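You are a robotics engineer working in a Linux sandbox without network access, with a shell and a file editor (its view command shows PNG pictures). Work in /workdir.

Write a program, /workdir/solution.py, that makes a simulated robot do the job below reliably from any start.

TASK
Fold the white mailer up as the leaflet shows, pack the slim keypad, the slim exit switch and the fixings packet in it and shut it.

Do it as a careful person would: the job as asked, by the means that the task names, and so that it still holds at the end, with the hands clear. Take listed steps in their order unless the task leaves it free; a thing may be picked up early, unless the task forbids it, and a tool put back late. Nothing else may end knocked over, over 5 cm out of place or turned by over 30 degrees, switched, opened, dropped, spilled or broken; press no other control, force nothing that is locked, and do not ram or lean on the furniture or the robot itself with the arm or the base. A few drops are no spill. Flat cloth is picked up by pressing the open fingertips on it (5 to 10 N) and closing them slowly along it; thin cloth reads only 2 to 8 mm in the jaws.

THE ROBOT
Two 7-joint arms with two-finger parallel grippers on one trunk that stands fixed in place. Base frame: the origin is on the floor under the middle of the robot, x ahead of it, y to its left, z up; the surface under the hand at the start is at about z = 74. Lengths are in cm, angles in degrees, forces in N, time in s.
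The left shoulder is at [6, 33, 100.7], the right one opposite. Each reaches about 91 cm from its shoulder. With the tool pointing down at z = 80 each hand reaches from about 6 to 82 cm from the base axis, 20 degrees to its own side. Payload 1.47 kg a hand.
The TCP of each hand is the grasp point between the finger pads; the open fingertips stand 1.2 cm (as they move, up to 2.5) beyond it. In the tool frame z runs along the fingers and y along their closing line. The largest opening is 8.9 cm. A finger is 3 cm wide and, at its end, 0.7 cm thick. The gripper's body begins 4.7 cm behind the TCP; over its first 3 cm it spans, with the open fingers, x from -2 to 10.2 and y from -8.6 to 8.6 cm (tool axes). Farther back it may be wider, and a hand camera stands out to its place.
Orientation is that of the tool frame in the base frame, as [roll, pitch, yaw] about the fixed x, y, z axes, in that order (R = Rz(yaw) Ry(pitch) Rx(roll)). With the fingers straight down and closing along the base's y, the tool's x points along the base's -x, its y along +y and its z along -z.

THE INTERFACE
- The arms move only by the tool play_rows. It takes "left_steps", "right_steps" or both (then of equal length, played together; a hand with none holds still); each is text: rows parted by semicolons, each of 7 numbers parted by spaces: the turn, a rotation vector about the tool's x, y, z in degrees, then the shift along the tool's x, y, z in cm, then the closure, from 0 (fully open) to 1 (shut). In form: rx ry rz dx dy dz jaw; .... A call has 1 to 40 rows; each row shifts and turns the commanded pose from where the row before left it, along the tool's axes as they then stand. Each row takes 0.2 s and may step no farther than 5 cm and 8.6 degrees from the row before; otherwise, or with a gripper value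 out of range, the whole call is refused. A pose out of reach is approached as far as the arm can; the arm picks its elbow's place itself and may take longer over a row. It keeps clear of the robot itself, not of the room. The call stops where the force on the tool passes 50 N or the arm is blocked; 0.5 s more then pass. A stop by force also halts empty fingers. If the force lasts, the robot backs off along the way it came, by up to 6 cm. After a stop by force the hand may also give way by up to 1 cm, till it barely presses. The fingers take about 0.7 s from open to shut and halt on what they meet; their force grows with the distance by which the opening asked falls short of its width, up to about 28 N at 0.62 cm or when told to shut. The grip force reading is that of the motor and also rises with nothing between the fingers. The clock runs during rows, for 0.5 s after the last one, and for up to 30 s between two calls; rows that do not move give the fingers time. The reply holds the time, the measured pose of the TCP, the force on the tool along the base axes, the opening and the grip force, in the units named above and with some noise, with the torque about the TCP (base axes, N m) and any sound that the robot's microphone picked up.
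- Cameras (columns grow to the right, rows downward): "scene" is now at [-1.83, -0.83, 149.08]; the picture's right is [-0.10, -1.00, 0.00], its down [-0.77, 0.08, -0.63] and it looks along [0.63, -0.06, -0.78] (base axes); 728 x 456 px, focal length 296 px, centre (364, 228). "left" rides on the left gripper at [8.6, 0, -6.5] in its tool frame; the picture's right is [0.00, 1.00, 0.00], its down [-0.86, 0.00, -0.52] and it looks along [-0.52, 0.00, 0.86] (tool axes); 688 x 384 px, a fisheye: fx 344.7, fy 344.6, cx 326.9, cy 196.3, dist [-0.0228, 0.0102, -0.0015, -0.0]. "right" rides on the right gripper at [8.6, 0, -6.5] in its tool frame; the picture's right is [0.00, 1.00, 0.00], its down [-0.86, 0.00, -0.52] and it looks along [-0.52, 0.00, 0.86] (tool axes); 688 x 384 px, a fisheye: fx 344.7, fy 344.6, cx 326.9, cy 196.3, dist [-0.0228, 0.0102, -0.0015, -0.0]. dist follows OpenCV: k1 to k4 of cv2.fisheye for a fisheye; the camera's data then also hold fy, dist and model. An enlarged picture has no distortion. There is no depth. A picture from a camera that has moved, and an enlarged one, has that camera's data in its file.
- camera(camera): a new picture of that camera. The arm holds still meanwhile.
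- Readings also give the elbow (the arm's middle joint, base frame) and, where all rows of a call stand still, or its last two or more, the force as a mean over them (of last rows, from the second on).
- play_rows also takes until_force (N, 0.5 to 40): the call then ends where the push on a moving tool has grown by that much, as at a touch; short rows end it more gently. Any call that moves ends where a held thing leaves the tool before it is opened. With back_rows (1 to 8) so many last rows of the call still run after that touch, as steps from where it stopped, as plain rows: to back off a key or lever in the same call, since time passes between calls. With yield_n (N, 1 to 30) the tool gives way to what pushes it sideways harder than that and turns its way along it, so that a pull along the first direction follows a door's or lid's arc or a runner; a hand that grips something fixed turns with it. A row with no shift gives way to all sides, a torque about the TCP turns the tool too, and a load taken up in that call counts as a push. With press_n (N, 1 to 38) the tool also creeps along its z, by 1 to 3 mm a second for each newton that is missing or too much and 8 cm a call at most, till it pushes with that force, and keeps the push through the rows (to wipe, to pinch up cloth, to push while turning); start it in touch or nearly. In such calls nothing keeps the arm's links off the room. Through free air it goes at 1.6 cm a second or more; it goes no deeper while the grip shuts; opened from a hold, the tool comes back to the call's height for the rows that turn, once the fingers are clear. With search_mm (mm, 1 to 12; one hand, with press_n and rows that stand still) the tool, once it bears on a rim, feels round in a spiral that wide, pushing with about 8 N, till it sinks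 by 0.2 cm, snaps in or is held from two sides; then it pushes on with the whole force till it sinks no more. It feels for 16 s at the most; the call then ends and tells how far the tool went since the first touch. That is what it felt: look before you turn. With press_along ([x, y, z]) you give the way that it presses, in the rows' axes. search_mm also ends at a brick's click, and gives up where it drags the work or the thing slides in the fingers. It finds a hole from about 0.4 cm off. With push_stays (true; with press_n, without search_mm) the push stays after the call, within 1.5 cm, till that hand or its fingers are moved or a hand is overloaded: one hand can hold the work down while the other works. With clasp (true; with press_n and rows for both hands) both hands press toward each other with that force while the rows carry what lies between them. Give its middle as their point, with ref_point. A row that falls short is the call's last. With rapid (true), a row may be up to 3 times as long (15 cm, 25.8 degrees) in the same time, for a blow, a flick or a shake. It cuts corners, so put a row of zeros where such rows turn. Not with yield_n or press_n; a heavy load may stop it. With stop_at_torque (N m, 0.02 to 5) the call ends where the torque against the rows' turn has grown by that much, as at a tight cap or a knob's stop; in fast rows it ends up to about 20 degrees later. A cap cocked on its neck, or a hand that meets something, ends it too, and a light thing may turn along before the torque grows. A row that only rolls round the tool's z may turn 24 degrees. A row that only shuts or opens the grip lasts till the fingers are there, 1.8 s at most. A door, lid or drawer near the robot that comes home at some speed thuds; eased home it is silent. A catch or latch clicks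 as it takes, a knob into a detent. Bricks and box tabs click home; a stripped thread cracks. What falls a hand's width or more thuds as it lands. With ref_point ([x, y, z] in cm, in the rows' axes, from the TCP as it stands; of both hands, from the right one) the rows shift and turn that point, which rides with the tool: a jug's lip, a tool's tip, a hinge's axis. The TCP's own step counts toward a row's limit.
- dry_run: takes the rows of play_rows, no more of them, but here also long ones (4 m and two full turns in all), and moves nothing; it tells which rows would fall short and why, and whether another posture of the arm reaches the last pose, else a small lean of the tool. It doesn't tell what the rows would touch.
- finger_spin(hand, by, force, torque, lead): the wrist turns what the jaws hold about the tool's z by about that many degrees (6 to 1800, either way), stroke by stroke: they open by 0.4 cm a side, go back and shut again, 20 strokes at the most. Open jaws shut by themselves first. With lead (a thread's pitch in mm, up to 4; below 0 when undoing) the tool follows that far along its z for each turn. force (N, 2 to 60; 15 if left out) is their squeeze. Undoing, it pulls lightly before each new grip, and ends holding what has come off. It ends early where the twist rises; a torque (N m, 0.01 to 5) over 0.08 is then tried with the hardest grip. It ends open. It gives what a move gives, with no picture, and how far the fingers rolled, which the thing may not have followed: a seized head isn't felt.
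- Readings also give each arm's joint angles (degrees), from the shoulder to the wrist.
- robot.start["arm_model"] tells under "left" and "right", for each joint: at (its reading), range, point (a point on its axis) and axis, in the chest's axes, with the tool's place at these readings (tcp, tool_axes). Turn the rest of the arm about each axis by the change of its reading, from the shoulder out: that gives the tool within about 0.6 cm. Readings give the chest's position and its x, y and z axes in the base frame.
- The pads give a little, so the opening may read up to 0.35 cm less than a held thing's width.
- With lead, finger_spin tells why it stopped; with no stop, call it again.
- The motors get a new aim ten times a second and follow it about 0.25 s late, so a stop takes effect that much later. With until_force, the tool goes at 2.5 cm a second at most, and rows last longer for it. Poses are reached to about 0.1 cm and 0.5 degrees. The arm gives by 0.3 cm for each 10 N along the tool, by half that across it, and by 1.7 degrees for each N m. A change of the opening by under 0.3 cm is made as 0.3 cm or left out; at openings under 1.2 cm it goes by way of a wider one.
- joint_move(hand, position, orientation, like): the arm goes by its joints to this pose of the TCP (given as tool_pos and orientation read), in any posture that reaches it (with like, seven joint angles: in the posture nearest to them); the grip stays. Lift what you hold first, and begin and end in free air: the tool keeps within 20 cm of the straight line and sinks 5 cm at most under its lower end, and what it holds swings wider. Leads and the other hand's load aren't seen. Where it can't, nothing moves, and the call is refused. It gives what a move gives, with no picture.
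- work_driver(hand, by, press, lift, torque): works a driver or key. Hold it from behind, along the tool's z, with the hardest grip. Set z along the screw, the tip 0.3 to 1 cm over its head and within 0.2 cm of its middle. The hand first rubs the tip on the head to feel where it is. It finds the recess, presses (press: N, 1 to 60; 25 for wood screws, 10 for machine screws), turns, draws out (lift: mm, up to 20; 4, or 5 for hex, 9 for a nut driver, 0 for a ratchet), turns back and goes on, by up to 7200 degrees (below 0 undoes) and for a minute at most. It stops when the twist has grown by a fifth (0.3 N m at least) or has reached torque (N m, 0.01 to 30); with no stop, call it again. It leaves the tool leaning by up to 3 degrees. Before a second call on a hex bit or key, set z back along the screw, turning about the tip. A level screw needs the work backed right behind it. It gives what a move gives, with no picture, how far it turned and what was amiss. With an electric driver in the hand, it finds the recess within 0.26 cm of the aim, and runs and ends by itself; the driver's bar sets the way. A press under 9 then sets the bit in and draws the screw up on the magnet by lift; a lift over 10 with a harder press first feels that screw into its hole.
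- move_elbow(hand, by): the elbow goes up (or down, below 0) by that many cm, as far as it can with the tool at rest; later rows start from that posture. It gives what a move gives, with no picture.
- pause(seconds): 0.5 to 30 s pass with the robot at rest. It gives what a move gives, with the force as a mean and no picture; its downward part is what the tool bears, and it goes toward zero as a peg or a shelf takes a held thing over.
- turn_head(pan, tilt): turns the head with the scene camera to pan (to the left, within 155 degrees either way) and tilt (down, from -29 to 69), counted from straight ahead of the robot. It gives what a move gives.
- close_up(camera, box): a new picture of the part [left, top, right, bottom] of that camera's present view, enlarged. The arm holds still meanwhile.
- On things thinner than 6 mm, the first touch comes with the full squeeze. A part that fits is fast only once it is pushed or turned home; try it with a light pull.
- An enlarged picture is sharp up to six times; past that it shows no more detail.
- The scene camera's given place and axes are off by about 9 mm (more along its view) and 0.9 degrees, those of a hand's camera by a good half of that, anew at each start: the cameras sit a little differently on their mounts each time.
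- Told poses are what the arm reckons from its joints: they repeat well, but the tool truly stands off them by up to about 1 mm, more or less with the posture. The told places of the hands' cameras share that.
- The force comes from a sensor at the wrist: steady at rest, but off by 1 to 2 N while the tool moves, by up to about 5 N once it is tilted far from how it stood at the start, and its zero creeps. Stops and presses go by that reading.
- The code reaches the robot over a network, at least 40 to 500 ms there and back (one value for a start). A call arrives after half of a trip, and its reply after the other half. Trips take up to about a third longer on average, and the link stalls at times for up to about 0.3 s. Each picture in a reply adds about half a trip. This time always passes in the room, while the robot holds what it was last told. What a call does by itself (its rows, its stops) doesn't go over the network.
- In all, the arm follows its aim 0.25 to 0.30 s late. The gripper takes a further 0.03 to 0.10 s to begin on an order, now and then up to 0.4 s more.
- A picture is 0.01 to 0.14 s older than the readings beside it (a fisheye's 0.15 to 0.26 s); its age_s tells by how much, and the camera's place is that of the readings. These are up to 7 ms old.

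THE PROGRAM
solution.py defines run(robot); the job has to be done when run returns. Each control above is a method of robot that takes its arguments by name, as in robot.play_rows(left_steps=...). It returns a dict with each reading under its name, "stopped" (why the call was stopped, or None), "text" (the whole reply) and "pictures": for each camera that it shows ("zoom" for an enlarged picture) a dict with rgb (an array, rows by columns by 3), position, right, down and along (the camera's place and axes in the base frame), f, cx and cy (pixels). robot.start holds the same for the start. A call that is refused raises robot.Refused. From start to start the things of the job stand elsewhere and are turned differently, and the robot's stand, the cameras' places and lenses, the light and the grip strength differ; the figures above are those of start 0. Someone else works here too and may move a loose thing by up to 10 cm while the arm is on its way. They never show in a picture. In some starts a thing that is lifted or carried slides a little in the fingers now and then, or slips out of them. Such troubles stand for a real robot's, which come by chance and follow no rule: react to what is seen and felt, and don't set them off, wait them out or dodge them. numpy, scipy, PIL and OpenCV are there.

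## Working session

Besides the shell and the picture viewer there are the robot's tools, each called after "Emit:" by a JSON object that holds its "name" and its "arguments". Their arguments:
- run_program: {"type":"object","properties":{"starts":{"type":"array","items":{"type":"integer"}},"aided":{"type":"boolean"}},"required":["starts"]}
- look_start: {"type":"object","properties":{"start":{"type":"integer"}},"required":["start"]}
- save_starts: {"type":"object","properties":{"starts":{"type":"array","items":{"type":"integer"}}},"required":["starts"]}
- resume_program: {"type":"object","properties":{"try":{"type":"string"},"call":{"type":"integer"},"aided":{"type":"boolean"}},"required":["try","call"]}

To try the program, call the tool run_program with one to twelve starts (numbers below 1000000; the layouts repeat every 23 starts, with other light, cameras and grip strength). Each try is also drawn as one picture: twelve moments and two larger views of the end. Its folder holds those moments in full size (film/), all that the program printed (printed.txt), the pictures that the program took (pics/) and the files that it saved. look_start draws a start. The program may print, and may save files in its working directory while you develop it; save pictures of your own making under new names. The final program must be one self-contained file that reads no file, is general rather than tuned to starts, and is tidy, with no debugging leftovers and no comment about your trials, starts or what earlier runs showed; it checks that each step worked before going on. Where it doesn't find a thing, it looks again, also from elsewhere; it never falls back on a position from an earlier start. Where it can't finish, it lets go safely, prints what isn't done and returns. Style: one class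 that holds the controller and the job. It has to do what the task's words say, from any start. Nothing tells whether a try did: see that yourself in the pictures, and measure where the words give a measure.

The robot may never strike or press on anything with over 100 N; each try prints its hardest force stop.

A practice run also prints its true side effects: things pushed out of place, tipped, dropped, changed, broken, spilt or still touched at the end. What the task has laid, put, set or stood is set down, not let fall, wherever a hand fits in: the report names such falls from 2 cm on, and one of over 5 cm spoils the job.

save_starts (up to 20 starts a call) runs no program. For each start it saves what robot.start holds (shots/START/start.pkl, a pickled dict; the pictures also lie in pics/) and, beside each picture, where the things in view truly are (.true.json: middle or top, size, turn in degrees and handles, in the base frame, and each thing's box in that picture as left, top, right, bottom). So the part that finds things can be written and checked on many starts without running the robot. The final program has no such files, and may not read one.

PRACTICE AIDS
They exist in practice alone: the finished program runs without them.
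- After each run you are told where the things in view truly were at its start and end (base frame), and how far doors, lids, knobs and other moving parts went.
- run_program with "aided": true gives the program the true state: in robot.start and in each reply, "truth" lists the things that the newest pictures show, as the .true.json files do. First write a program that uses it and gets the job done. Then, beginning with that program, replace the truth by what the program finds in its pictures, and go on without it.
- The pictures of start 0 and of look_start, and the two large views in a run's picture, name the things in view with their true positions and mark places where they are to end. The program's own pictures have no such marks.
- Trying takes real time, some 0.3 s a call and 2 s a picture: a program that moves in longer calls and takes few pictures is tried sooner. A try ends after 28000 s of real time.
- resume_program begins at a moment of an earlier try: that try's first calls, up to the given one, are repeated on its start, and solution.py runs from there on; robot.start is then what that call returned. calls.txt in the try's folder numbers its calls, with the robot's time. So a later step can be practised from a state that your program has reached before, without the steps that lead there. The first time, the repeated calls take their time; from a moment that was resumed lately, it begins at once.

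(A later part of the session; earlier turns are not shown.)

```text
truly, at the start (base frame, cm): white mailer middle [50.2, 2.5, 74.1], turned -69.0 degrees; slim keypad middle [52.2, 30.3, 74.8], turned 30.0 degrees; white mailer inside top [50.5, 2.6, 74.3], turned -69.0 degrees; slim exit switch middle [80.6, -24.2, 74.8], turned 37.0 degrees; fixings packet middle [65.4, -24.8, 74.8], turned -4.0 degrees; white mailer left wall top middle [44.1, 18.1, 74.1], turned to 0.0 degrees (shut 90.0, open 0.0); white mailer left inner wall middle [42.9, 21.2, 74.1], turned to 0.0 degrees (shut 90.0, open 0.0); white mailer left outer wall middle [45.4, 15.0, 74.1], turned to 0.0 degrees (shut 90.0, open 0.0); white mailer left front ear middle [37.1, 11.1, 74.1], turned to -0.0 degrees (shut 90.0, open 0.0); white mailer right front ear middle [46.3, -12.7, 74.1], turned to -0.0 degrees (shut 90.0, open 0.0); white mailer left back ear middle [54.1, 17.6, 74.1], turned to 0.0 degrees (shut 90.0, open 0.0); white mailer right wall top middle [56.2, -13.2, 74.1], turned to 0.0 degrees (shut 90.0, open 0.0); white mailer right inner wall middle [57.4, -16.3, 74.1], turned to 0.0 degrees (shut 90.0, open 0.0); white mailer right outer wall middle [55.0, -10.0, 74.1], turned to 0.0 degrees (shut 90.0, open 0.0); white mailer front wall middle [41.6, -0.8, 74.1], turned to 0.0 degrees (shut 90.0, open 0.0); white mailer left lid wing middle [63.2, 19.7, 74.1], turned to 0.0 degrees (shut 90.0, open 0.0)
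truly, at the end (base frame, cm): white mailer middle [44.8, -6.5, 74.1], turned -90.0 degrees; slim keypad middle [45.2, -0.3, 75.1], turned -90.0 degrees; white mailer inside top [45.2, -6.5, 74.3], turned -90.0 degrees; fixings packet middle [45.0, -6.6, 75.1], turned 90.0 degrees; white mailer right wall top middle [44.7, -16.5, 80.2], turned to 91.2 degrees (shut 90.0, open 0.0); white mailer right lid wing middle [44.7, -15.7, 77.8], turned to 89.0 degrees (shut 90.0, open 0.0); white mailer right outer wall middle [44.7, -16.8, 77.2], turned to 89.6 degrees (shut 90.0, open 0.0); white mailer right inner wall middle [44.7, -16.1, 77.2], turned to 88.1 degrees (shut 90.0, open 0.0); white mailer right back ear middle [48.1, -16.5, 77.0], turned to 89.6 degrees (shut 90.0, open 0.0); white mailer lid middle [44.8, -6.5, 80.1], turned to 90.6 degrees (shut 90.0, open 0.0); white mailer left wall top middle [44.8, 3.5, 80.2], turned to 92.8 degrees (shut 90.0, open 0.0); white mailer front wall middle [38.6, -6.5, 77.2], turned to 89.1 degrees (shut 90.0, open 0.0); white mailer tuck flap middle [38.9, -6.5, 77.2], turned to 89.0 degrees (shut 90.0, open 0.0); white mailer left outer wall middle [44.8, 3.9, 77.2], turned to 89.6 degrees (shut 90.0, open 0.0); white mailer back wall middle [50.9, -6.5, 77.2], turned to 91.2 degrees (shut 90.0, open 0.0); white mailer left lid wing middle [44.8, 2.7, 77.8], turned to 89.0 degrees (shut 90.0, open 0.0)
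truly, parts that move: white mailer left wall top turns from 90 (shut) to 0 (open) degrees: 0 at the start, -0.1 to 99.1 on the way, 92.8 at the end; white mailer left inner wall turns from 90 (shut) to 0 (open) degrees: 0 at the start, 0 to 109.4 on the way, 86.5 at the end; white mailer left outer wall turns from 90 (shut) to 0 (open) degrees: 0 at the start, -1.8 to 90.4 on the way, 89.6 at the end; white mailer left front ear turns from 90 (shut) to 0 (open) degrees: -0 at the start, -0 to 144.6 on the way, 90 at the end; white mailer right front ear turns from 90 (shut) to 0 (open) degrees: -0 at the start, -0 to 142.9 on the way, 89.5 at the end; white mailer left back ear turns from 90 (shut) to 0 (open) degrees: 0 at the start, -3.5 to 143.7 on the way, 90 at the end; white mailer right wall top turns from 90 (shut) to 0 (open) degrees: 0 at the start, -0.1 to 98.8 on the way, 91.2 at the end; white mailer right inner wall turns from 90 (shut) to 0 (open) degrees: 0 at the start, 0 to 109 on the way, 88.1 at the end
The mailer is folded, packed and shut.

start 121: the program ran to its end; ended at 1063 s after 413 calls; force stops 0; side effects: none; picture: runs/072_start121/film.png
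truly, at the start (base frame, cm): white mailer middle [50.9, -9.3, 74.1], turned -79.0 degrees; slim keypad middle [55.9, 27.7, 74.8], turned -167.0 degrees; white mailer inside top [51.3, -9.2, 74.3], turned -79.0 degrees; slim exit switch middle [50.7, -37.0, 74.8], turned 119.0 degrees; fixings packet middle [77.4, -32.4, 74.8], turned -166.0 degrees; white mailer left inner wall middle [47.1, 10.5, 74.1], turned to 0.0 degrees (shut 90.0, open 0.0); white mailer left wall top middle [47.7, 7.2, 74.1], turned to 0.0 degrees (shut 90.0, open 0.0); white mailer left outer wall middle [48.4, 3.9, 74.1], turned to 0.0 degrees (shut 90.0, open 0.0); white mailer left front ear middle [39.6, 1.5, 74.1], turned to -0.0 degrees (shut 90.0, open 0.0); white mailer left back ear middle [57.4, 4.9, 74.1], turned to 0.0 degrees (shut 90.0, open 0.0); white mailer right front ear middle [44.4, -23.5, 74.1], turned to -0.0 degrees (shut 90.0, open 0.0); white mailer left lid wing middle [66.8, 5.4, 74.1], turned to 0.0 degrees (shut 90.0, open 0.0); white mailer right inner wall middle [54.7, -29.0, 74.1], turned to 0.0 degrees (shut 90.0, open 0.0); white mailer front wall middle [41.9, -11.0, 74.1], turned to 0.0 degrees (shut 90.0, open 0.0); white mailer right wall top middle [54.1, -25.8, 74.1], turned to 0.0 degrees (shut 90.0, open 0.0); white mailer right outer wall middle [53.5, -22.4, 74.1], turned to 0.0 degrees (shut 90.0, open 0.0)
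truly, at the end (base frame, cm): white mailer middle [44.2, -7.2, 74.1], turned -90.0 degrees; slim keypad middle [44.6, -1.5, 75.1], turned 89.0 degrees; fixings packet middle [44.8, -7.2, 75.1], turned -92.0 degrees; white mailer right wall top middle [44.1, -17.2, 80.2], turned to 91.3 degrees (shut 90.0, open 0.0); white mailer right lid wing middle [44.1, -16.4, 77.8], turned to 89.0 degrees (shut 90.0, open 0.0); white mailer right outer wall middle [44.1, -17.5, 77.2], turned to 89.6 degrees (shut 90.0, open 0.0); white mailer right inner wall middle [44.1, -16.8, 77.2], turned to 88.0 degrees (shut 90.0, open 0.0); white mailer right back ear middle [47.5, -17.2, 77.0], turned to 89.6 degrees (shut 90.0, open 0.0); white mailer lid middle [44.2, -7.2, 80.1], turned to 90.5 degrees (shut 90.0, open 0.0); white mailer tuck flap middle [38.3, -7.1, 77.2], turned to 89.1 degrees (shut 90.0, open 0.0); white mailer front wall middle [38.0, -7.1, 77.2], turned to 89.1 degrees (shut 90.0, open 0.0); white mailer left wall top middle [44.3, 2.9, 80.2], turned to 92.8 degrees (shut 90.0, open 0.0); white mailer back wall middle [50.3, -7.2, 77.2], turned to 91.2 degrees (shut 90.0, open 0.0); white mailer left outer wall middle [44.3, 3.2, 77.2], turned to 89.6 degrees (shut 90.0, open 0.0); white mailer left lid wing middle [44.3, 2.1, 77.8], turned to 89.0 degrees (shut 90.0, open 0.0); white mailer left inner wall middle [44.3, 2.5, 77.2], turned to 86.6 degrees (shut 90.0, open 0.0)
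truly, parts that move: white mailer left inner wall turns from 90 (shut) to 0 (open) degrees: 0 at the start, 0 to 102.6 on the way, 86.6 at the end; white mailer left wall top turns from 90 (shut) to 0 (open) degrees: 0 at the start, -0.1 to 99.2 on the way, 92.8 at the end; white mailer left outer wall turns from 90 (shut) to 0 (open) degrees: 0 at the start, -1.9 to 90.5 on the way, 89.6 at the end; white mailer left front ear turns from 90 (shut) to 0 (open) degrees: -0 at the start, -0 to 143.7 on the way, 89.5 at the end; white mailer left back ear turns from 90 (shut) to 0 (open) degrees: 0 at the start, -4.1 to 142 on the way, 89.6 at the end; white mailer right front ear turns from 90 (shut) to 0 (open) degrees: -0 at the start, -0 to 144.3 on the way, 89.5 at the end; white mailer left lid wing turns from 90 (shut) to 0 (open) degrees: 0 at the start, 0 to 150.8 on the way, 89 at the end; white mailer right inner wall turns from 90 (shut) to 0 (open) degrees: 0 at the start, 0 to 109.1 on the way, 88 at the end
The mailer is folded, packed and shut.

start 174: the program ran to its end; ended at 1050 s after 420 calls; force stops 0; side effects: none; picture: runs/072_start174/film.png
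truly, at the start (base frame, cm): white mailer middle [56.5, 3.9, 74.1], turned -113.0 degrees; slim keypad middle [66.9, 39.4, 74.8], turned 9.0 degrees; white mailer inside top [56.9, 3.8, 74.3], turned -113.0 degrees; slim exit switch middle [52.6, -28.5, 74.8], turned -33.0 degrees; fixings packet middle [76.0, -23.6, 74.8], turned 97.0 degrees; white mailer right inner wall middle [48.8, -14.6, 74.1], turned to 0.0 degrees (shut 90.0, open 0.0); white mailer right wall top middle [50.1, -11.6, 74.1], turned to 0.0 degrees (shut 90.0, open 0.0); white mailer right outer wall middle [51.4, -8.4, 74.1], turned to 0.0 degrees (shut 90.0, open 0.0); white mailer right front ear middle [43.3, -4.3, 74.1], turned to -0.0 degrees (shut 90.0, open 0.0); white mailer right back ear middle [60.0, -11.3, 74.1], turned to 0.0 degrees (shut 90.0, open 0.0); white mailer left front ear middle [53.0, 19.2, 74.1], turned to -0.0 degrees (shut 90.0, open 0.0); white mailer front wall middle [48.0, 7.5, 74.1], turned to 0.0 degrees (shut 90.0, open 0.0); white mailer right lid wing middle [69.1, -13.7, 74.1], turned to 0.0 degrees (shut 90.0, open 0.0); white mailer back wall middle [65.0, 0.4, 74.1], turned to -0.0 degrees (shut 90.0, open 0.0); white mailer left outer wall middle [61.7, 16.3, 74.1], turned to 0.0 degrees (shut 90.0, open 0.0); white mailer left wall top middle [62.9, 19.5, 74.1], turned to 0.0 degrees (shut 90.0, open 0.0)
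truly, at the end (base frame, cm): white mailer middle [48.9, -7.0, 74.1], turned -93.0 degrees; slim keypad middle [49.8, -1.6, 75.1], turned -95.0 degrees; fixings packet middle [49.2, -7.2, 75.1], turned 86.0 degrees; white mailer right wall top middle [48.4, -17.0, 80.3], turned to 84.8 degrees (shut 90.0, open 0.0); white mailer right lid wing middle [48.4, -16.3, 77.8], turned to 89.0 degrees (shut 90.0, open 0.0); white mailer right outer wall middle [48.4, -17.4, 77.2], turned to 89.6 degrees (shut 90.0, open 0.0); white mailer right inner wall middle [48.4, -16.7, 77.3], turned to 94.5 degrees (shut 90.0, open 0.0); white mailer right back ear middle [51.7, -17.2, 77.0], turned to 89.6 degrees (shut 90.0, open 0.0); white mailer lid middle [49.0, -7.0, 80.1], turned to 90.5 degrees (shut 90.0, open 0.0); white mailer left wall top middle [49.5, 3.0, 80.2], turned to 92.8 degrees (shut 90.0, open 0.0); white mailer tuck flap middle [43.0, -6.7, 77.2], turned to 89.1 degrees (shut 90.0, open 0.0); white mailer front wall middle [42.7, -6.7, 77.2], turned to 89.1 degrees (shut 90.0, open 0.0); white mailer left outer wall middle [49.5, 3.3, 77.2], turned to 89.6 degrees (shut 90.0, open 0.0); white mailer back wall middle [55.0, -7.4, 77.2], turned to 91.2 degrees (shut 90.0, open 0.0); white mailer left lid wing middle [49.4, 2.2, 77.8], turned to 89.5 degrees (shut 90.0, open 0.0); white mailer left inner wall middle [49.5, 2.6, 77.2], turned to 86.5 degrees (shut 90.0, open 0.0)
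truly, parts that move: white mailer right inner wall turns from 90 (shut) to 0 (open) degrees: 0 at the start, 0 to 109.6 on the way, 94.5 at the end; white mailer right wall top turns from 90 (shut) to 0 (open) degrees: 0 at the start, 0 to 88.2 on the way, 84.8 at the end; white mailer right outer wall turns from 90 (shut) to 0 (open) degrees: 0 at the start, 0 to 90.6 on the way, 89.6 at the end; white mailer right front ear turns from 90 (shut) to 0 (open) degrees: -0 at the start, -0 to 144.4 on the way, 89.5 at the end; white mailer right back ear turns from 90 (shut) to 0 (open) degrees: 0 at the start, -1.2 to 141 on the way, 89.6 at the end; white mailer left front ear turns from 90 (shut) to 0 (open) degrees: -0 at the start, -0 to 146.6 on the way, 90 at the end; white mailer front wall turns from 90 (shut) to 0 (open) degrees: 0 at the start, 0 to 130.9 on the way, 89.1 at the end; white mailer right lid wing turns from 90 (shut) to 0 (open) degrees: 0 at the start, -1.5 to 150.4 on the way, 89 at the end
The mailer is folded, packed and shut.

start 176: the program ran to its end; ended at 538 s after 275 calls; force stops 0; side effects: none; picture: runs/072_start176/film.png
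truly, at the start (base frame, cm): white mailer middle [56.8, -1.1, 74.1], turned -119.0 degrees; slim keypad middle [69.3, 35.6, 74.8], turned 148.0 degrees; white mailer inside top [57.2, -1.3, 74.3], turned -119.0 degrees; slim exit switch middle [68.1, -32.3, 74.8], turned 52.0 degrees; fixings packet middle [54.1, -36.7, 74.8], turned 67.0 degrees; white mailer right inner wall middle [47.2, -18.8, 74.1], turned to 0.0 degrees (shut 90.0, open 0.0); white mailer right wall top middle [48.8, -15.9, 74.1], turned to 0.0 degrees (shut 90.0, open 0.0); white mailer right outer wall middle [50.4, -12.9, 74.1], turned to 0.0 degrees (shut 90.0, open 0.0); white mailer right front ear middle [42.8, -8.0, 74.1], turned to -0.0 degrees (shut 90.0, open 0.0); white mailer left front ear middle [55.0, 14.4, 74.1], turned to -0.0 degrees (shut 90.0, open 0.0); white mailer right back ear middle [58.7, -16.7, 74.1], turned to 0.0 degrees (shut 90.0, open 0.0); white mailer front wall middle [48.8, 3.3, 74.1], turned to 0.0 degrees (shut 90.0, open 0.0); white mailer left outer wall middle [63.3, 10.6, 74.1], turned to 0.0 degrees (shut 90.0, open 0.0); white mailer left wall top middle [64.9, 13.6, 74.1], turned to 0.0 degrees (shut 90.0, open 0.0); white mailer right lid wing middle [67.4, -20.0, 74.1], turned to 0.0 degrees (shut 90.0, open 0.0); white mailer left inner wall middle [66.5, 16.5, 74.1], turned to 0.0 degrees (shut 90.0, open 0.0)
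truly, at the end (base frame, cm): white mailer middle [46.7, -6.8, 74.2], turned -92.0 degrees; slim keypad middle [69.3, 35.6, 74.8], turned 148.0 degrees; white mailer inside top [47.1, -6.8, 74.3], turned -92.0 degrees; slim exit switch middle [67.4, -40.4, 74.8], turned 90.0 degrees; fixings packet middle [58.1, -47.6, 74.8], turned 90.0 degrees; white mailer right inner wall middle [46.0, -26.9, 74.2], turned to 0.0 degrees (shut 90.0, open 0.0); white mailer right wall top middle [46.1, -23.6, 74.2], turned to 0.1 degrees (shut 90.0, open 0.0); white mailer right outer wall middle [46.2, -20.2, 74.2], turned to 0.0 degrees (shut 90.0, open 0.0); white mailer right front ear middle [37.2, -19.2, 74.2], turned to 0.0 degrees (shut 90.0, open 0.0); white mailer right back ear middle [55.3, -19.8, 74.2], turned to 0.0 degrees (shut 90.0, open 0.0)
truly, parts that move: white mailer right inner wall turns from 90 (shut) to 0 (open) degrees: 0 at the start, 0 to 0 on the way, 0 at the end; white mailer right wall top turns from 90 (shut) to 0 (open) degrees: 0 at the start, 0 to 0.1 on the way, 0.1 at the end; white mailer right outer wall turns from 90 (shut) to 0 (open) degrees: 0 at the start, 0 to 0 on the way, 0 at the end; white mailer right front ear turns from 90 (shut) to 0 (open) degrees: -0 at the start, -0 to -0 on the way, 0 at the end; white mailer left front ear turns from 90 (shut) to 0 (open) degrees: -0 at the start, -0 to -0 on the way, 0 at the end; white mailer right back ear turns from 90 (shut) to 0 (open) degrees: 0 at the start, 0 to 0 on the way, 0 at the end; white mailer front wall turns from 90 (shut) to 0 (open) degrees: 0 at the start, 0 to 0 on the way, 0 at the end; white mailer left outer wall turns from 90 (shut) to 0 (open) degrees: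 0 at the start, 0 to 0 on the way, -0 at the end
Setback in laying out the blank: the fingers came down on the fixings packet.
Setback in laying out the blank: the flat mailer is not in view.
Setback in laying out the blank: the flat mailer is not in view.
Setback in laying out the blank: the flat mailer is not in view.
Setback in laying out the blank: the flat mailer is not in view.
Setback in laying out the blank: the flat mailer is not in view.
Not done: laying out the blank, raising the back wall, raising the front wall, folding the left back ear, folding the left front ear, folding the right back ear, folding the right front ear, raising the right side, rolling the right side in, raising the left side, rolling the left side in, packing the keypad, packing the exit switch, packing the fixings packet, folding the left wing, folding the right wing, folding the tuck flap, shutting the lid, clearing the hands.
```

View /workdir/runs/072_start176/film.png

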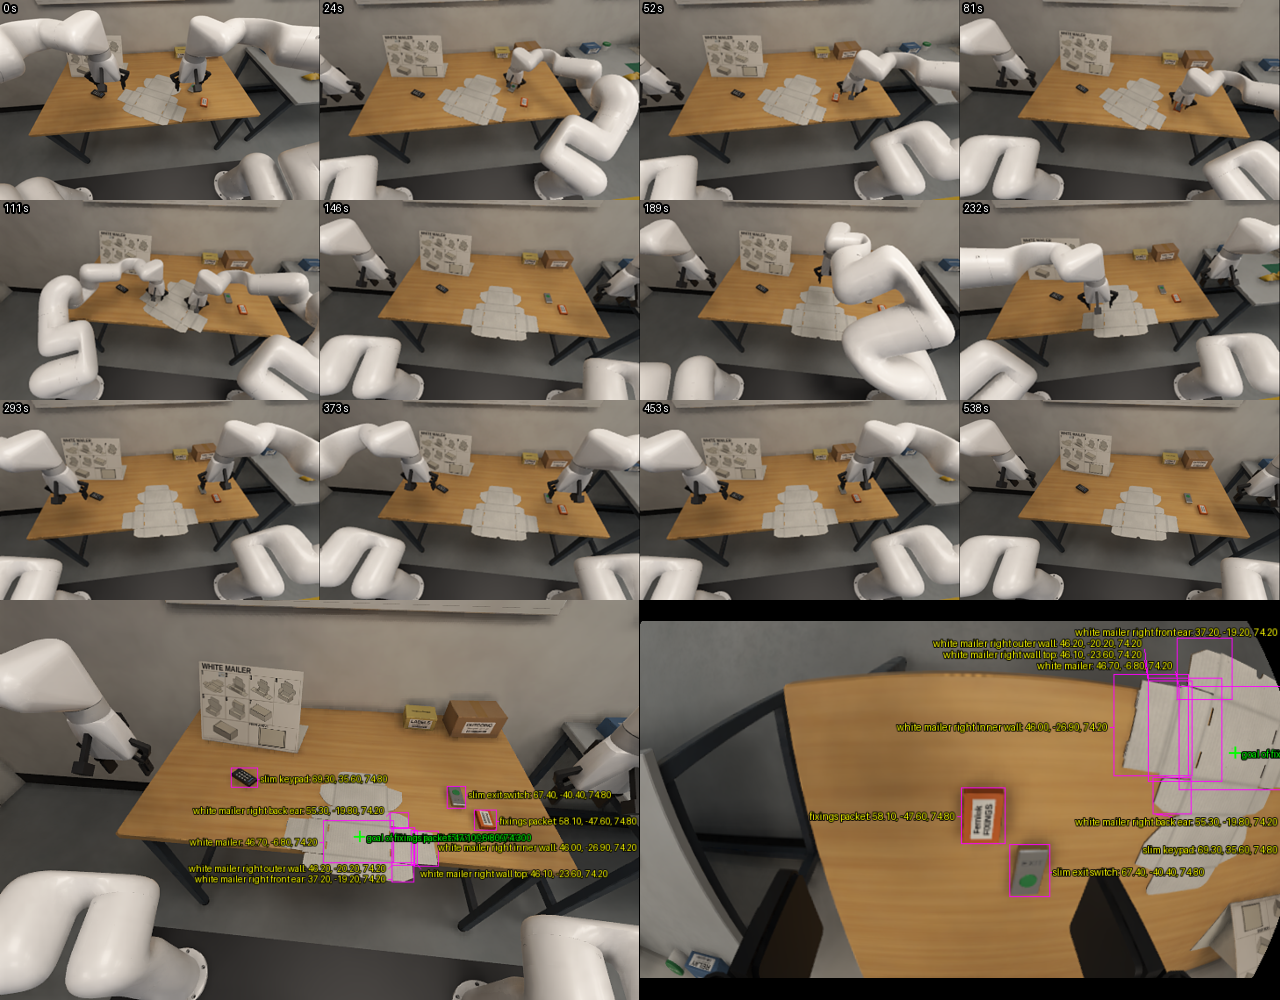

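```bash
cd /workdir && ls runs/072_start176 runs/072_start176/pics | head -120; sed -n 1,420p prog.py
```

```text
runs/072_start176:
calls.txt
film
film.png
pics
printed.txt
solution.py

runs/072_start176/pics:
000_left.json
000_left.png
000_right.json
000_right.png
000_scene.json
000_scene.png
008_zoom.json
008_zoom.png
011_zoom.json
011_zoom.png
014_right.json
014_right.png
027_zoom.json
027_zoom.png
029_zoom.json
029_zoom.png
033_right.json
033_right.png
050_scene.json
050_scene.png
052_zoom.json
052_zoom.png
055_zoom.json
055_zoom.png
058_right.json
058_right.png
071_zoom.json
071_zoom.png
073_zoom.json
073_zoom.png
085_zoom.json
085_zoom.png
087_zoom.json
087_zoom.png
098_zoom.json
098_zoom.png
101_zoom.json
101_zoom.png
103_zoom.json
103_zoom.png
106_left.json
106_left.png
110_left.json
110_left.png
113_left.json
113_left.png
117_left.json
117_left.png
122_right.json
122_right.png
125_right.json
125_right.png
129_right.json
129_right.png
143_scene.json
143_scene.png
145_zoom.json
145_zoom.png
147_zoom.json
147_zoom.png
149_zoom.json
149_zoom.png
153_left.json
153_left.png
156_left.json
156_left.png
159_left.json
159_left.png
163_left.json
163_left.png
168_right.json
168_right.png
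171_right.json
171_right.png
174_right.json
174_right.png
188_scene.json
188_scene.png
190_zoom.json
190_zoom.png
192_zoom.json
192_zoom.png
194_zoom.json
194_zoom.png
197_left.json
197_left.png
201_left.json
201_left.png
204_left.json
204_left.png
207_left.json
207_left.png
212_right.json
212_right.png
215_right.json
215_right.png
218_right.json
218_right.png
232_scene.json
232_scene.png
234_zoom.json
234_zoom.png
236_zoom.json
236_zoom.png
238_zoom.json
238_zoom.png
241_left.json
241_left.png
244_left.json
244_left.png
248_left.json
"""Folds a roll-end mailer from its flat blank, packs three things in it and shuts it.

The mailer's frame has its origin in the middle of the base panel, on the table: u runs to the right,
v towards the lid and z up. `side` is +1 for the right half and -1 for the left. Lengths are in cm,
angles in degrees, forces in N.
"""
import re
from contextlib import suppress

import cv2
import numpy as np
from scipy.ndimage import gaussian_filter1d, map_coordinates
from scipy.optimize import least_squares
from scipy.spatial.transform import Rotation as Rot

SIDE = {'left': -1, 'right': 1}
OTHER = {'left': 'right', 'right': 'left'}
SHOULDER = {'left': (6, 33, 100.7), 'right': (6, -33, 100.7)}
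U, V, Z = np.eye(3)
DOWN = -Z
OPEN = 8.88
TABLE = 74.0
ITEMS = {'keypad': (4.4, 9.6), 'exit switch': (4.2, 8.6), 'fixings packet': (4.6, 7.0)}
HALF_OUTLINE = [(0, -12.2), (10, -12.2), (13.6, -11.95), (15.7, -10.6), (15.7, -6.3), (16.4, -6.3), (16.6, -5.9),
                (23, -5.55), (23, 5.55), (16.6, 5.9), (16.4, 6.3), (15.7, 6.3), (15.7, 10.55), (13.6, 11.9), (9.3, 12.2),
                (11, 13.1), (14.4, 17.5), (14.4, 21.8), (9.2, 23.5), (8.7, 24.3), (8.7, 28), (7, 29.7)]
OUTLINE = np.array(HALF_OUTLINE + [(-u, v) for u, v in HALF_OUTLINE[:0:-1]])
PIVOT = np.array([0.0, 6.0])
BENCH_Y = -7.0
FARTHEST = 45.0  # with the base panel no farther off, the right arm reaches beyond the flat tuck flap
MARKS = {'keypad': ('dark', 12), 'exit switch': ('green', 2), 'fixings packet': ('orange', 5)}
GLOSSY = {'keypad': 1.3, 'exit switch': 1.3}  # up to this height their sides mirror the wood
TRIES = 6


class Setback(Exception):
    """A step has not worked."""


# ---------------------------------------------------------------- geometry

def vec(*numbers):
    return np.array(numbers, float)


def unit(v):
    return np.asarray(v, float) / np.linalg.norm(v)


def sind(angle):
    return np.sin(np.radians(angle))


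def cosd(angle):
    return np.cos(np.radians(angle))


def wrap(angle):
    return (angle + 180) % 360 - 180


def turn_z(angle):
    return Rot.from_euler('z', angle, degrees=True).as_matrix()


def placed(points, pose):
    """Points of the mailer's frame in the base frame, for a pose (x, y, yaw) of the mailer."""
    return np.asarray(points, float) @ turn_z(pose[2]).T + (pose[0], pose[1], TABLE)


def axes(z, x):
    z = unit(z)
    x = unit(x - z * np.dot(x, z))
    return np.c_[x, np.cross(z, x), z]


def lean(direction, angle):
    """A tool axis that points down, with the fingertips leading in a direction."""
    return DOWN * cosd(angle) + direction * sind(angle)


def ray(angle):
    """The direction of a panel that has tipped from upright towards the front of the box."""
    return Z * cosd(angle) - V * sind(angle)


def tip_length(width):
    """How far the fingertips stand beyond the TCP."""
    return np.sqrt(5.5 ** 2 - (width / 2 - 0.9) ** 2) - 3.004


def split(hand, frame):
    """An orientation as a lean and a heading, the heading within the wrist's range."""
    axis = np.cross(DOWN, frame[:, 2])
    tilt = axis / max(np.linalg.norm(axis), 1e-9) * np.arccos(np.clip(-frame[2, 2], -1, 1))
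    x = Rot.from_rotvec(-tilt).apply(frame[:, 0])
    middle = 45 * SIDE[hand]
    return np.r_[tilt, np.radians(middle + wrap(np.degrees(np.arctan2(x[1], x[0])) - middle))]


def join(parts):
    return Rot.from_rotvec(parts[:3]).as_matrix() @ axes(DOWN, vec(np.cos(parts[3]), np.sin(parts[3]), 0))


def over_table(place, height, heading, width, pitch=0, roll=0):
    """A waypoint (TCP, orientation, opening) with the fingertips' middle over a place on the table."""
    frame = axes(DOWN, vec(cosd(heading), sind(heading), 0)) @ Rot.from_euler('yx', (-pitch, roll), degrees=True).as_matrix()
    return vec(place[0], place[1], TABLE + height) - frame[:, 2] * tip_length(width), frame, width


def parked(hand, distance=52):
    return over_table((45, -distance * SIDE[hand]), 26, 180, OPEN)


def stretch(hand, waypoint):
    """How much of its length the arm needs for a waypoint, as a fraction."""
    point, frame, _ = waypoint
    arm = point - 26.5 * frame[:, 2] - SHOULDER[hand]
    along = arm @ frame[:, 2]
    return np.hypot(along, np.linalg.norm(arm - along * frame[:, 2]) - 7.6) / 62.5


# ---------------------------------------------------------------- pictures

def edge_points(*edges):
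    """Rows of (point, outward direction, run) along edges of the mailer's right half, and their mirror images."""
    rows = []
    for start, end, out in edges:
        run = vec(*end) - start
        rows += [(p, unit(out), unit(run)) for p in np.linspace(start, end, 2 + int(np.linalg.norm(run) / 0.4))]
    return np.r_[rows, np.array(rows) * (-1, 1, 1)]


def flat(start, end):
    return (*start, 0.2), (*end, 0.2), (end[1] - start[1], start[0] - end[0], 0)


SIDE_EDGES = edge_points(flat((17.2, -5.86), (22.5, -5.57)), flat((23, -1.6), (23, 1.6)), flat((22.5, 5.58), (17.2, 5.87)))
FRONT_EDGES = edge_points(flat((1.7, -12.2), (9.5, -12.2)), flat((15.72, -10.2), (15.72, -6.8)))
BACK_EDGES = edge_points(flat((15.72, 6.8), (15.72, 10.2)), flat((14.39, 18), (14.39, 21.3)), flat((13.9, 21.92), (10, 23.26)),
                         flat((8.73, 24.8), (8.73, 27.6)), flat((6.2, 29.68), (0.3, 29.68)))
BLANK_EDGES = np.r_[SIDE_EDGES, FRONT_EDGES, BACK_EDGES]
FOOT_EDGES = edge_points(((0.2, -6.25, 0.05), (9.4, -6.25, 0.05), (0, -1, -1)))
RIM_EDGES = edge_points(((10.42, -5.5, 6.25), (10.42, 4.5, 6.25), U))


def project(picture, points, fix):
    """Pixels of points of the base frame; `fix` is the camera's mounting error (turn, shift)."""
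    seen = (points - picture['position']) @ np.c_[picture['right'], picture['down'], picture['along']]
    x, y, z = np.moveaxis((seen - fix[3:]) @ Rot.from_rotvec(fix[:3], degrees=True).as_matrix(), -1, 0)
    if picture.get('model') == 'fisheye':
        radius = np.hypot(x, y) + 1e-9
        angle = np.arctan2(radius, z)
        scale = angle * np.polyval([*picture['dist'][::-1], 1], angle ** 2) / radius
    else:
        scale = 1 / np.maximum(z, 1e-3)
    return np.stack([picture['cx'] + picture['f'] * scale * x, picture['cy'] + picture.get('fy', picture['f']) * scale * y], -1)


def tones(rgb):
    red, green, blue = np.moveaxis(np.log(rgb.astype(np.float32) + 4), -1, 0)
    return np.stack([red - green, green - blue, green], -1)


def wood_tone(picture):
    whole = tones(picture['rgb'][::4, ::4])
    warm = whole[(whole[..., 0] + whole[..., 1] > 0.48) & (whole[..., 2] > 3.8)]
    if not len(warm):
        raise Setback('the table is not in view')
    return np.median(warm, 0)


def whiteness(picture):
    """An image that is near 0 on wood, lit or shaded, and near 1 on the white card."""
    red, yellow, bright = wood_tone(picture)
    return picture['rgb'] @ vec(-np.exp(-red - yellow), 0, 1) * 1.35 / np.exp(bright)


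def colours(picture, fix, points, last_row=None):
    """Colour classes at a table of points of the base frame, told apart by how they differ from the wood."""
    pixels = project(picture, points, fix).astype(np.float32)
    rgb = cv2.GaussianBlur(picture['rgb'], (0, 0), 0.7)
    seen = (pixels >= 0).all(-1) & (pixels < (rgb.shape[1] - 1, last_row or rgb.shape[0] - 1)).all(-1)
    red, yellow, bright = np.moveaxis(tones(cv2.remap(rgb, pixels, None, cv2.INTER_LINEAR)) - wood_tone(picture), -1, 0)
    plain = red + yellow < -0.35
    wood = (abs(red) < 0.16) & ~plain
    classes = dict(wood=wood, lit_wood=wood & (bright > -0.3), green=red < -0.6, orange=red > 0.22,
                   dark=plain & (bright < -0.6), light=plain & (bright >= -0.6))
    return {name: (mask & seen).astype(np.float32) for name, mask in classes.items()}


def lattice(low, high, cell, height=0.0):
    """A level table of points, with its rows along the first axis."""
    first, second = np.meshgrid(np.arange(low[0], high[0], cell), np.arange(low[1], high[1], cell), indexing='ij')
    return np.dstack([first, second, np.full(first.shape, height)])


def plan_view(picture, fix, low, high, height, cell, last_row=None):
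    points = lattice(low, high, cell, TABLE + height)
    return dict(colours(picture, fix, points, last_row), grid=points[..., :2], cell=cell)


def filled(shape, polygons):
    """A mask of polygons whose corners are given as (row, column)."""
    mask = np.zeros(shape, np.uint8)
    for corners in polygons:
        cv2.fillPoly(mask, [np.round(corners[:, ::-1] * 16).astype(np.int32)], 1, shift=4)
    return mask


def match(view, inside, around, polygon, angles, allowed=1):
    """The best (score, place, angle) for a polygon that is filled with one map and ringed by another."""
    cell, best = view['cell'], (-np.inf, None, None)
    half = int((np.linalg.norm(polygon, axis=1).max() + 1.5) / cell)
    ring = cv2.getStructuringElement(cv2.MORPH_ELLIPSE, (2 * int(1.2 / cell) + 1,) * 2)
    for angle in angles:
        body = filled((2 * half + 1,) * 2, [polygon @ turn_z(angle)[:2, :2].T / cell + half])
        score = allowed * sum(cv2.filter2D(image, -1, mask / np.float32(mask.sum()), borderType=cv2.BORDER_CONSTANT)
                              for image, mask in ((inside, body), (around, cv2.dilate(body, ring) - body)))
        cell_at = np.unravel_index(score.argmax(), score.shape)
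        if score[cell_at] > best[0]:
            best = score[cell_at], view['grid'][cell_at], angle
    return best


def rectangle(length, width):
    return vec(length, width) / 2 * [(1, 1), (-1, 1), (-1, -1), (1, -1)]


def match_item(view, name, angles, allowed=1):
    """The place of a thing and the direction of its long side, or None."""
    label = view['light'] * cv2.morphologyEx(view['orange'], cv2.MORPH_CLOSE, np.ones((2 * int(2 / view['cell']) + 1,) * 2))
    inside, around = {'keypad': (1.25 * view['dark'], -1.5 * view['dark']),
                      'exit switch': (0.9 * view['light'] + 2 * view['green'], -view['light'] - view['orange']),
                      'fixings packet': (1.4 * view['orange'] + 0.45 * view['light'] + 0.8 * label, -1.4 * (view['orange'] + label))}[name]
    score, place, angle = match(view, inside, around, rectangle(*ITEMS[name][::-1]), angles, allowed)
    return (place, angle) if score > 0.6 else None


def match_blank(view):
    score, place, yaw = match(view, view['light'] - view['wood'], view['wood'] - 0.5 * view['light'],
                              OUTLINE - PIVOT, range(-180, 180, 3))
    if score < 0.9:
        raise Setback('the flat mailer is not in view')
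    return vec(*place - turn_z(yaw)[:2, :2] @ PIVOT, yaw)


def find_edges(picture, fix, edges, pose, reach):
    """Where the white card ends near its expected edges: the edge points, their pixels and weights from pixels to cm."""
    steps = np.linspace(-reach - 0.4, reach + 0.4, 61)
    pixels = project(picture, placed(edges[:, None, 0] + steps[:, None] * edges[:, None, 1], pose), fix)
    white = map_coordinates(whiteness(picture), [pixels[..., 1], pixels[..., 0]], order=1, cval=np.nan)
    pitch = np.median(np.linalg.norm(pixels[:, 31] - pixels[:, 30], axis=1))
    fall = -gaussian_filter1d(white, max(1.0, 1 / pitch), order=1)
    span = int(np.ceil(0.35 / (steps[1] - steps[0])))
    rows = np.flatnonzero(np.isfinite(white).all(1))
    k = fall[rows, span:-span].argmax(1) + span
    before, peak, after = (fall[rows, k + i] for i in (-1, 0, 1))
    offset = np.interp(k + 0.5 * (before - after) / np.minimum(before + after - 2 * peak, -1e-9), np.arange(61), steps)
    good = (white[rows, k - span] > 1.3 * white[rows, k + span].clip(0) + 0.2) & (peak >= np.maximum(before, after))
    edges = edges[rows[good]]
    spots = edges[:, 0] + offset[good, None] * edges[:, 1]
    pixel, out, run = (project(picture, placed(spots + d, pose), fix) for d in (0, 0.1 * edges[:, 1], 0.1 * edges[:, 2]))
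    across = (run - pixel)[:, ::-1] * (1, -1)
    return edges, pixel, across * 0.1 / np.sum(across * (out - pixel), 1, keepdims=True)


def misses(picture, fix, found, pose):
    edges, pixel, weight = found
    return np.sum((project(picture, placed(edges[:, 0], pose), fix) - pixel) * weight, 1)


def adjust(views, pose, fixes, free=(), scatter=0.08):
    """The mailer's pose, and the errors of the cameras in `free`, that best suit views (camera, picture, found edges)."""
    def unpack(x):
        return x[:3], {**fixes, **dict(zip(free, x[3:].reshape(-1, 6)))}

    def residuals(x):
        trial, fix = unpack(x)
        miss = np.concatenate([misses(picture, fix[camera], found, trial) for camera, picture, found in views]) / scatter
        return np.r_[scatter * np.sign(miss) * np.sqrt(np.log1p(miss ** 2)), 0.12 * x[3:], 0.02 * (x[:3] - pose)]
    return unpack(least_squares(residuals, np.concatenate([pose, *[fixes[camera] for camera in free]]), max_nfev=40).x)


def align(camera, picture, edges, pose, fixes, free=(), reaches=(1.6, 0.7, 0.35)):
    """Draws the model's edges onto those of one picture; gives the pose, the camera errors and the edges that agree."""
    for reach in reaches:
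        found = find_edges(picture, fixes[camera], edges, pose, reach)
        pose, fixes = adjust([(camera, picture, found)], pose, fixes, free, reach / 5)
    good = abs(misses(picture, fixes[camera], found, pose)) < 0.15
    return pose, fixes, [part[good] for part in found]


def search(picture, fix, edges, pose):
    """The pose, within a wide range around a given one, at which the edges best part the card from its ground."""
    white = cv2.GaussianBlur(whiteness(picture).clip(0, 0.5), (0, 0), 1.5)
    shifts, best = lattice((-13, -13), (13, 13), 0.5).reshape(-1, 1, 3), (-np.inf, None)
    for turn in range(-36, 37, 3):
        inner, outer = (cv2.remap(white, project(picture, placed(edges[::2, 0] + gap * edges[::2, 1], pose + (0, 0, turn)) + shifts, fix)
                                  .astype(np.float32), None, cv2.INTER_LINEAR) for gap in (-0.6, 0.6))
        score = (inner - outer).mean(1)
        if score.max() > best[0]:
            best = score.max(), pose + shifts[score.argmax(), 0] + (0, 0, turn)
    return best[1]


class MailerJob:
    """The controller of the two arms, and the job."""

    def __init__(self, robot):
        self.robot = robot
        self.now = robot.start
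        self.scene = robot.start['pictures']['scene']
        self.width = {hand: min(self.now[hand + '_width'], OPEN) for hand in SIDE}
        self.fixes = {camera: np.zeros(6) for camera in ('scene', 'left', 'right')}
        self.pose = vec(0, 0, 0)
        self.edges = BLANK_EDGES
        self.calibrated = False
        self.bench = None
        self.holder = None
        self.carrier = None
        self.origin = None
        self.progress = set()

    # ------------------------------------------------------------ readings

    def take(self, reply):
        self.now = reply
        self.progress.update(re.findall('^heard.*(click)', reply['text'], re.MULTILINE))
        return reply

    def tool(self, hand):
        return vec(*self.now[hand + '_tool_pos']), Rot.from_euler('xyz', self.now[hand + '_orientation'], degrees=True).as_matrix()

    def local(self, point):
        return (point - placed((0, 0, 0), self.pose)) @ turn_z(self.pose[2])

    def tip(self, hand):
        """The middle of the fingertips in the mailer's frame."""
        point, frame = self.tool(hand)
        return self.local(point + frame[:, 2] * tip_length(self.opening(hand)))

    def force(self, hand):
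        return vec(*self.now[hand + '_contact_force']) @ turn_z(self.pose[2])

    def opening(self, hand):
        return self.now[hand + '_width']

    def wait(self, seconds):
        self.take(self.robot.pause(seconds=seconds))

    # ------------------------------------------------------------ motion

    def at(self, point, z, x, width=0.0, pad=None):
        """A waypoint with the fingertips' middle, or the tip of the pad on the side `pad`, at a point of the mailer's frame."""
        frame = axes(z, x)
        offset = frame[:, 2] * tip_length(width)
        if pad is not None:
            offset = offset + frame[:, 1] * np.sign(frame[:, 1] @ pad) * width / 2
        return placed(point - offset, self.pose), turn_z(self.pose[2]) @ frame, width

    def moved(self, waypoint, by):
        return waypoint[0] + turn_z(self.pose[2]) @ by, *waypoint[1:]

    def here(self, hand, by=(0, 0, 0), width=None):
        return self.moved((*self.tool(hand), self.width[hand] if width is None else width), by)

    def is_at(self, hand, waypoint):
        point, frame = self.tool(hand)
        return np.linalg.norm(point - waypoint[0]) < 0.8 and np.trace(frame.T @ waypoint[1]) > 1 + 2 * cosd(4)

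    def subdivide(self, paths, step, turn):
        """Equally many poses for each hand, none farther from the one before than a step and a turn."""
        last = {hand: self.here(hand) for hand in paths}
        poses = {hand: [] for hand in paths}
        for i in range(max(map(len, paths.values()))):
            goal = {hand: path[min(i, len(path) - 1)] for hand, path in paths.items()}
            ends = {hand: (split(hand, last[hand][1]), split(hand, goal[hand][1])) for hand in paths}
            size = max(max(np.linalg.norm(goal[hand][0] - last[hand][0]) / step,
                           np.degrees(np.linalg.norm((b - a)[:3]) + abs(b - a)[3]) / turn) for hand, (a, b) in ends.items())
            for t in np.linspace(0, 1, max(1, int(np.ceil(size - 1e-6))) + 1)[1:]:
                for hand, (a, b) in ends.items():
                    point, width = ((1 - t) * last[hand][k] + t * goal[hand][k] for k in (0, 2))
                    poses[hand].append((point, join(a + t * (b - a)), width))
            last = goal
        return poses

    def rows(self, hand, poses):
        point, frame = self.tool(hand)
        rows = []
        for goal, turned, width in poses:
            row = *Rot.from_matrix(frame.T @ turned).as_rotvec(degrees=True), *(goal - point) @ frame, np.clip(1 - width / OPEN, 0, 1)
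            rows.append(' '.join('%.4f' % number for number in row))
            point, frame = goal, turned
        return ';'.join(rows)

    def move_both(self, paths, step=4.0, turn=8.0, **options):
        """Plays paths of waypoints; True if a touch that was asked for ended them."""
        while all(paths.values()):
            poses = self.subdivide(paths, step, turn)
            reply = self.take(self.robot.play_rows(**{hand + '_steps': self.rows(hand, poses[hand][:40]) for hand in poses}, **options))
            stop = reply['stopped'] or ''
            row = re.search(r'row (\d+)', stop)
            done = min(int(row.group(1)) if row else 40, 40, *map(len, poses.values()))
            self.width.update({hand: poses[hand][max(done, 1) - 1][2] for hand in poses})
            if 'out of reach' in reply['text'] and not all(self.is_at(hand, poses[hand][-1]) for hand in poses):
                raise Setback('a pose is out of reach')
            if 'as much as was asked' in stop:
                return True
            if stop and 'held thing' not in stop:
                raise Setback(stop)
            if self.carrier and self.now[self.carrier + '_grasp_force'] < 3:
                self.carrier = None
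                raise Setback('the thing has slipped from the fingers')
            paths = {hand: path[done:] for hand, path in poses.items()}
        return False

    def move(self, hand, *path, **options):
        return self.move_both({hand: list(path)}, **options)
```

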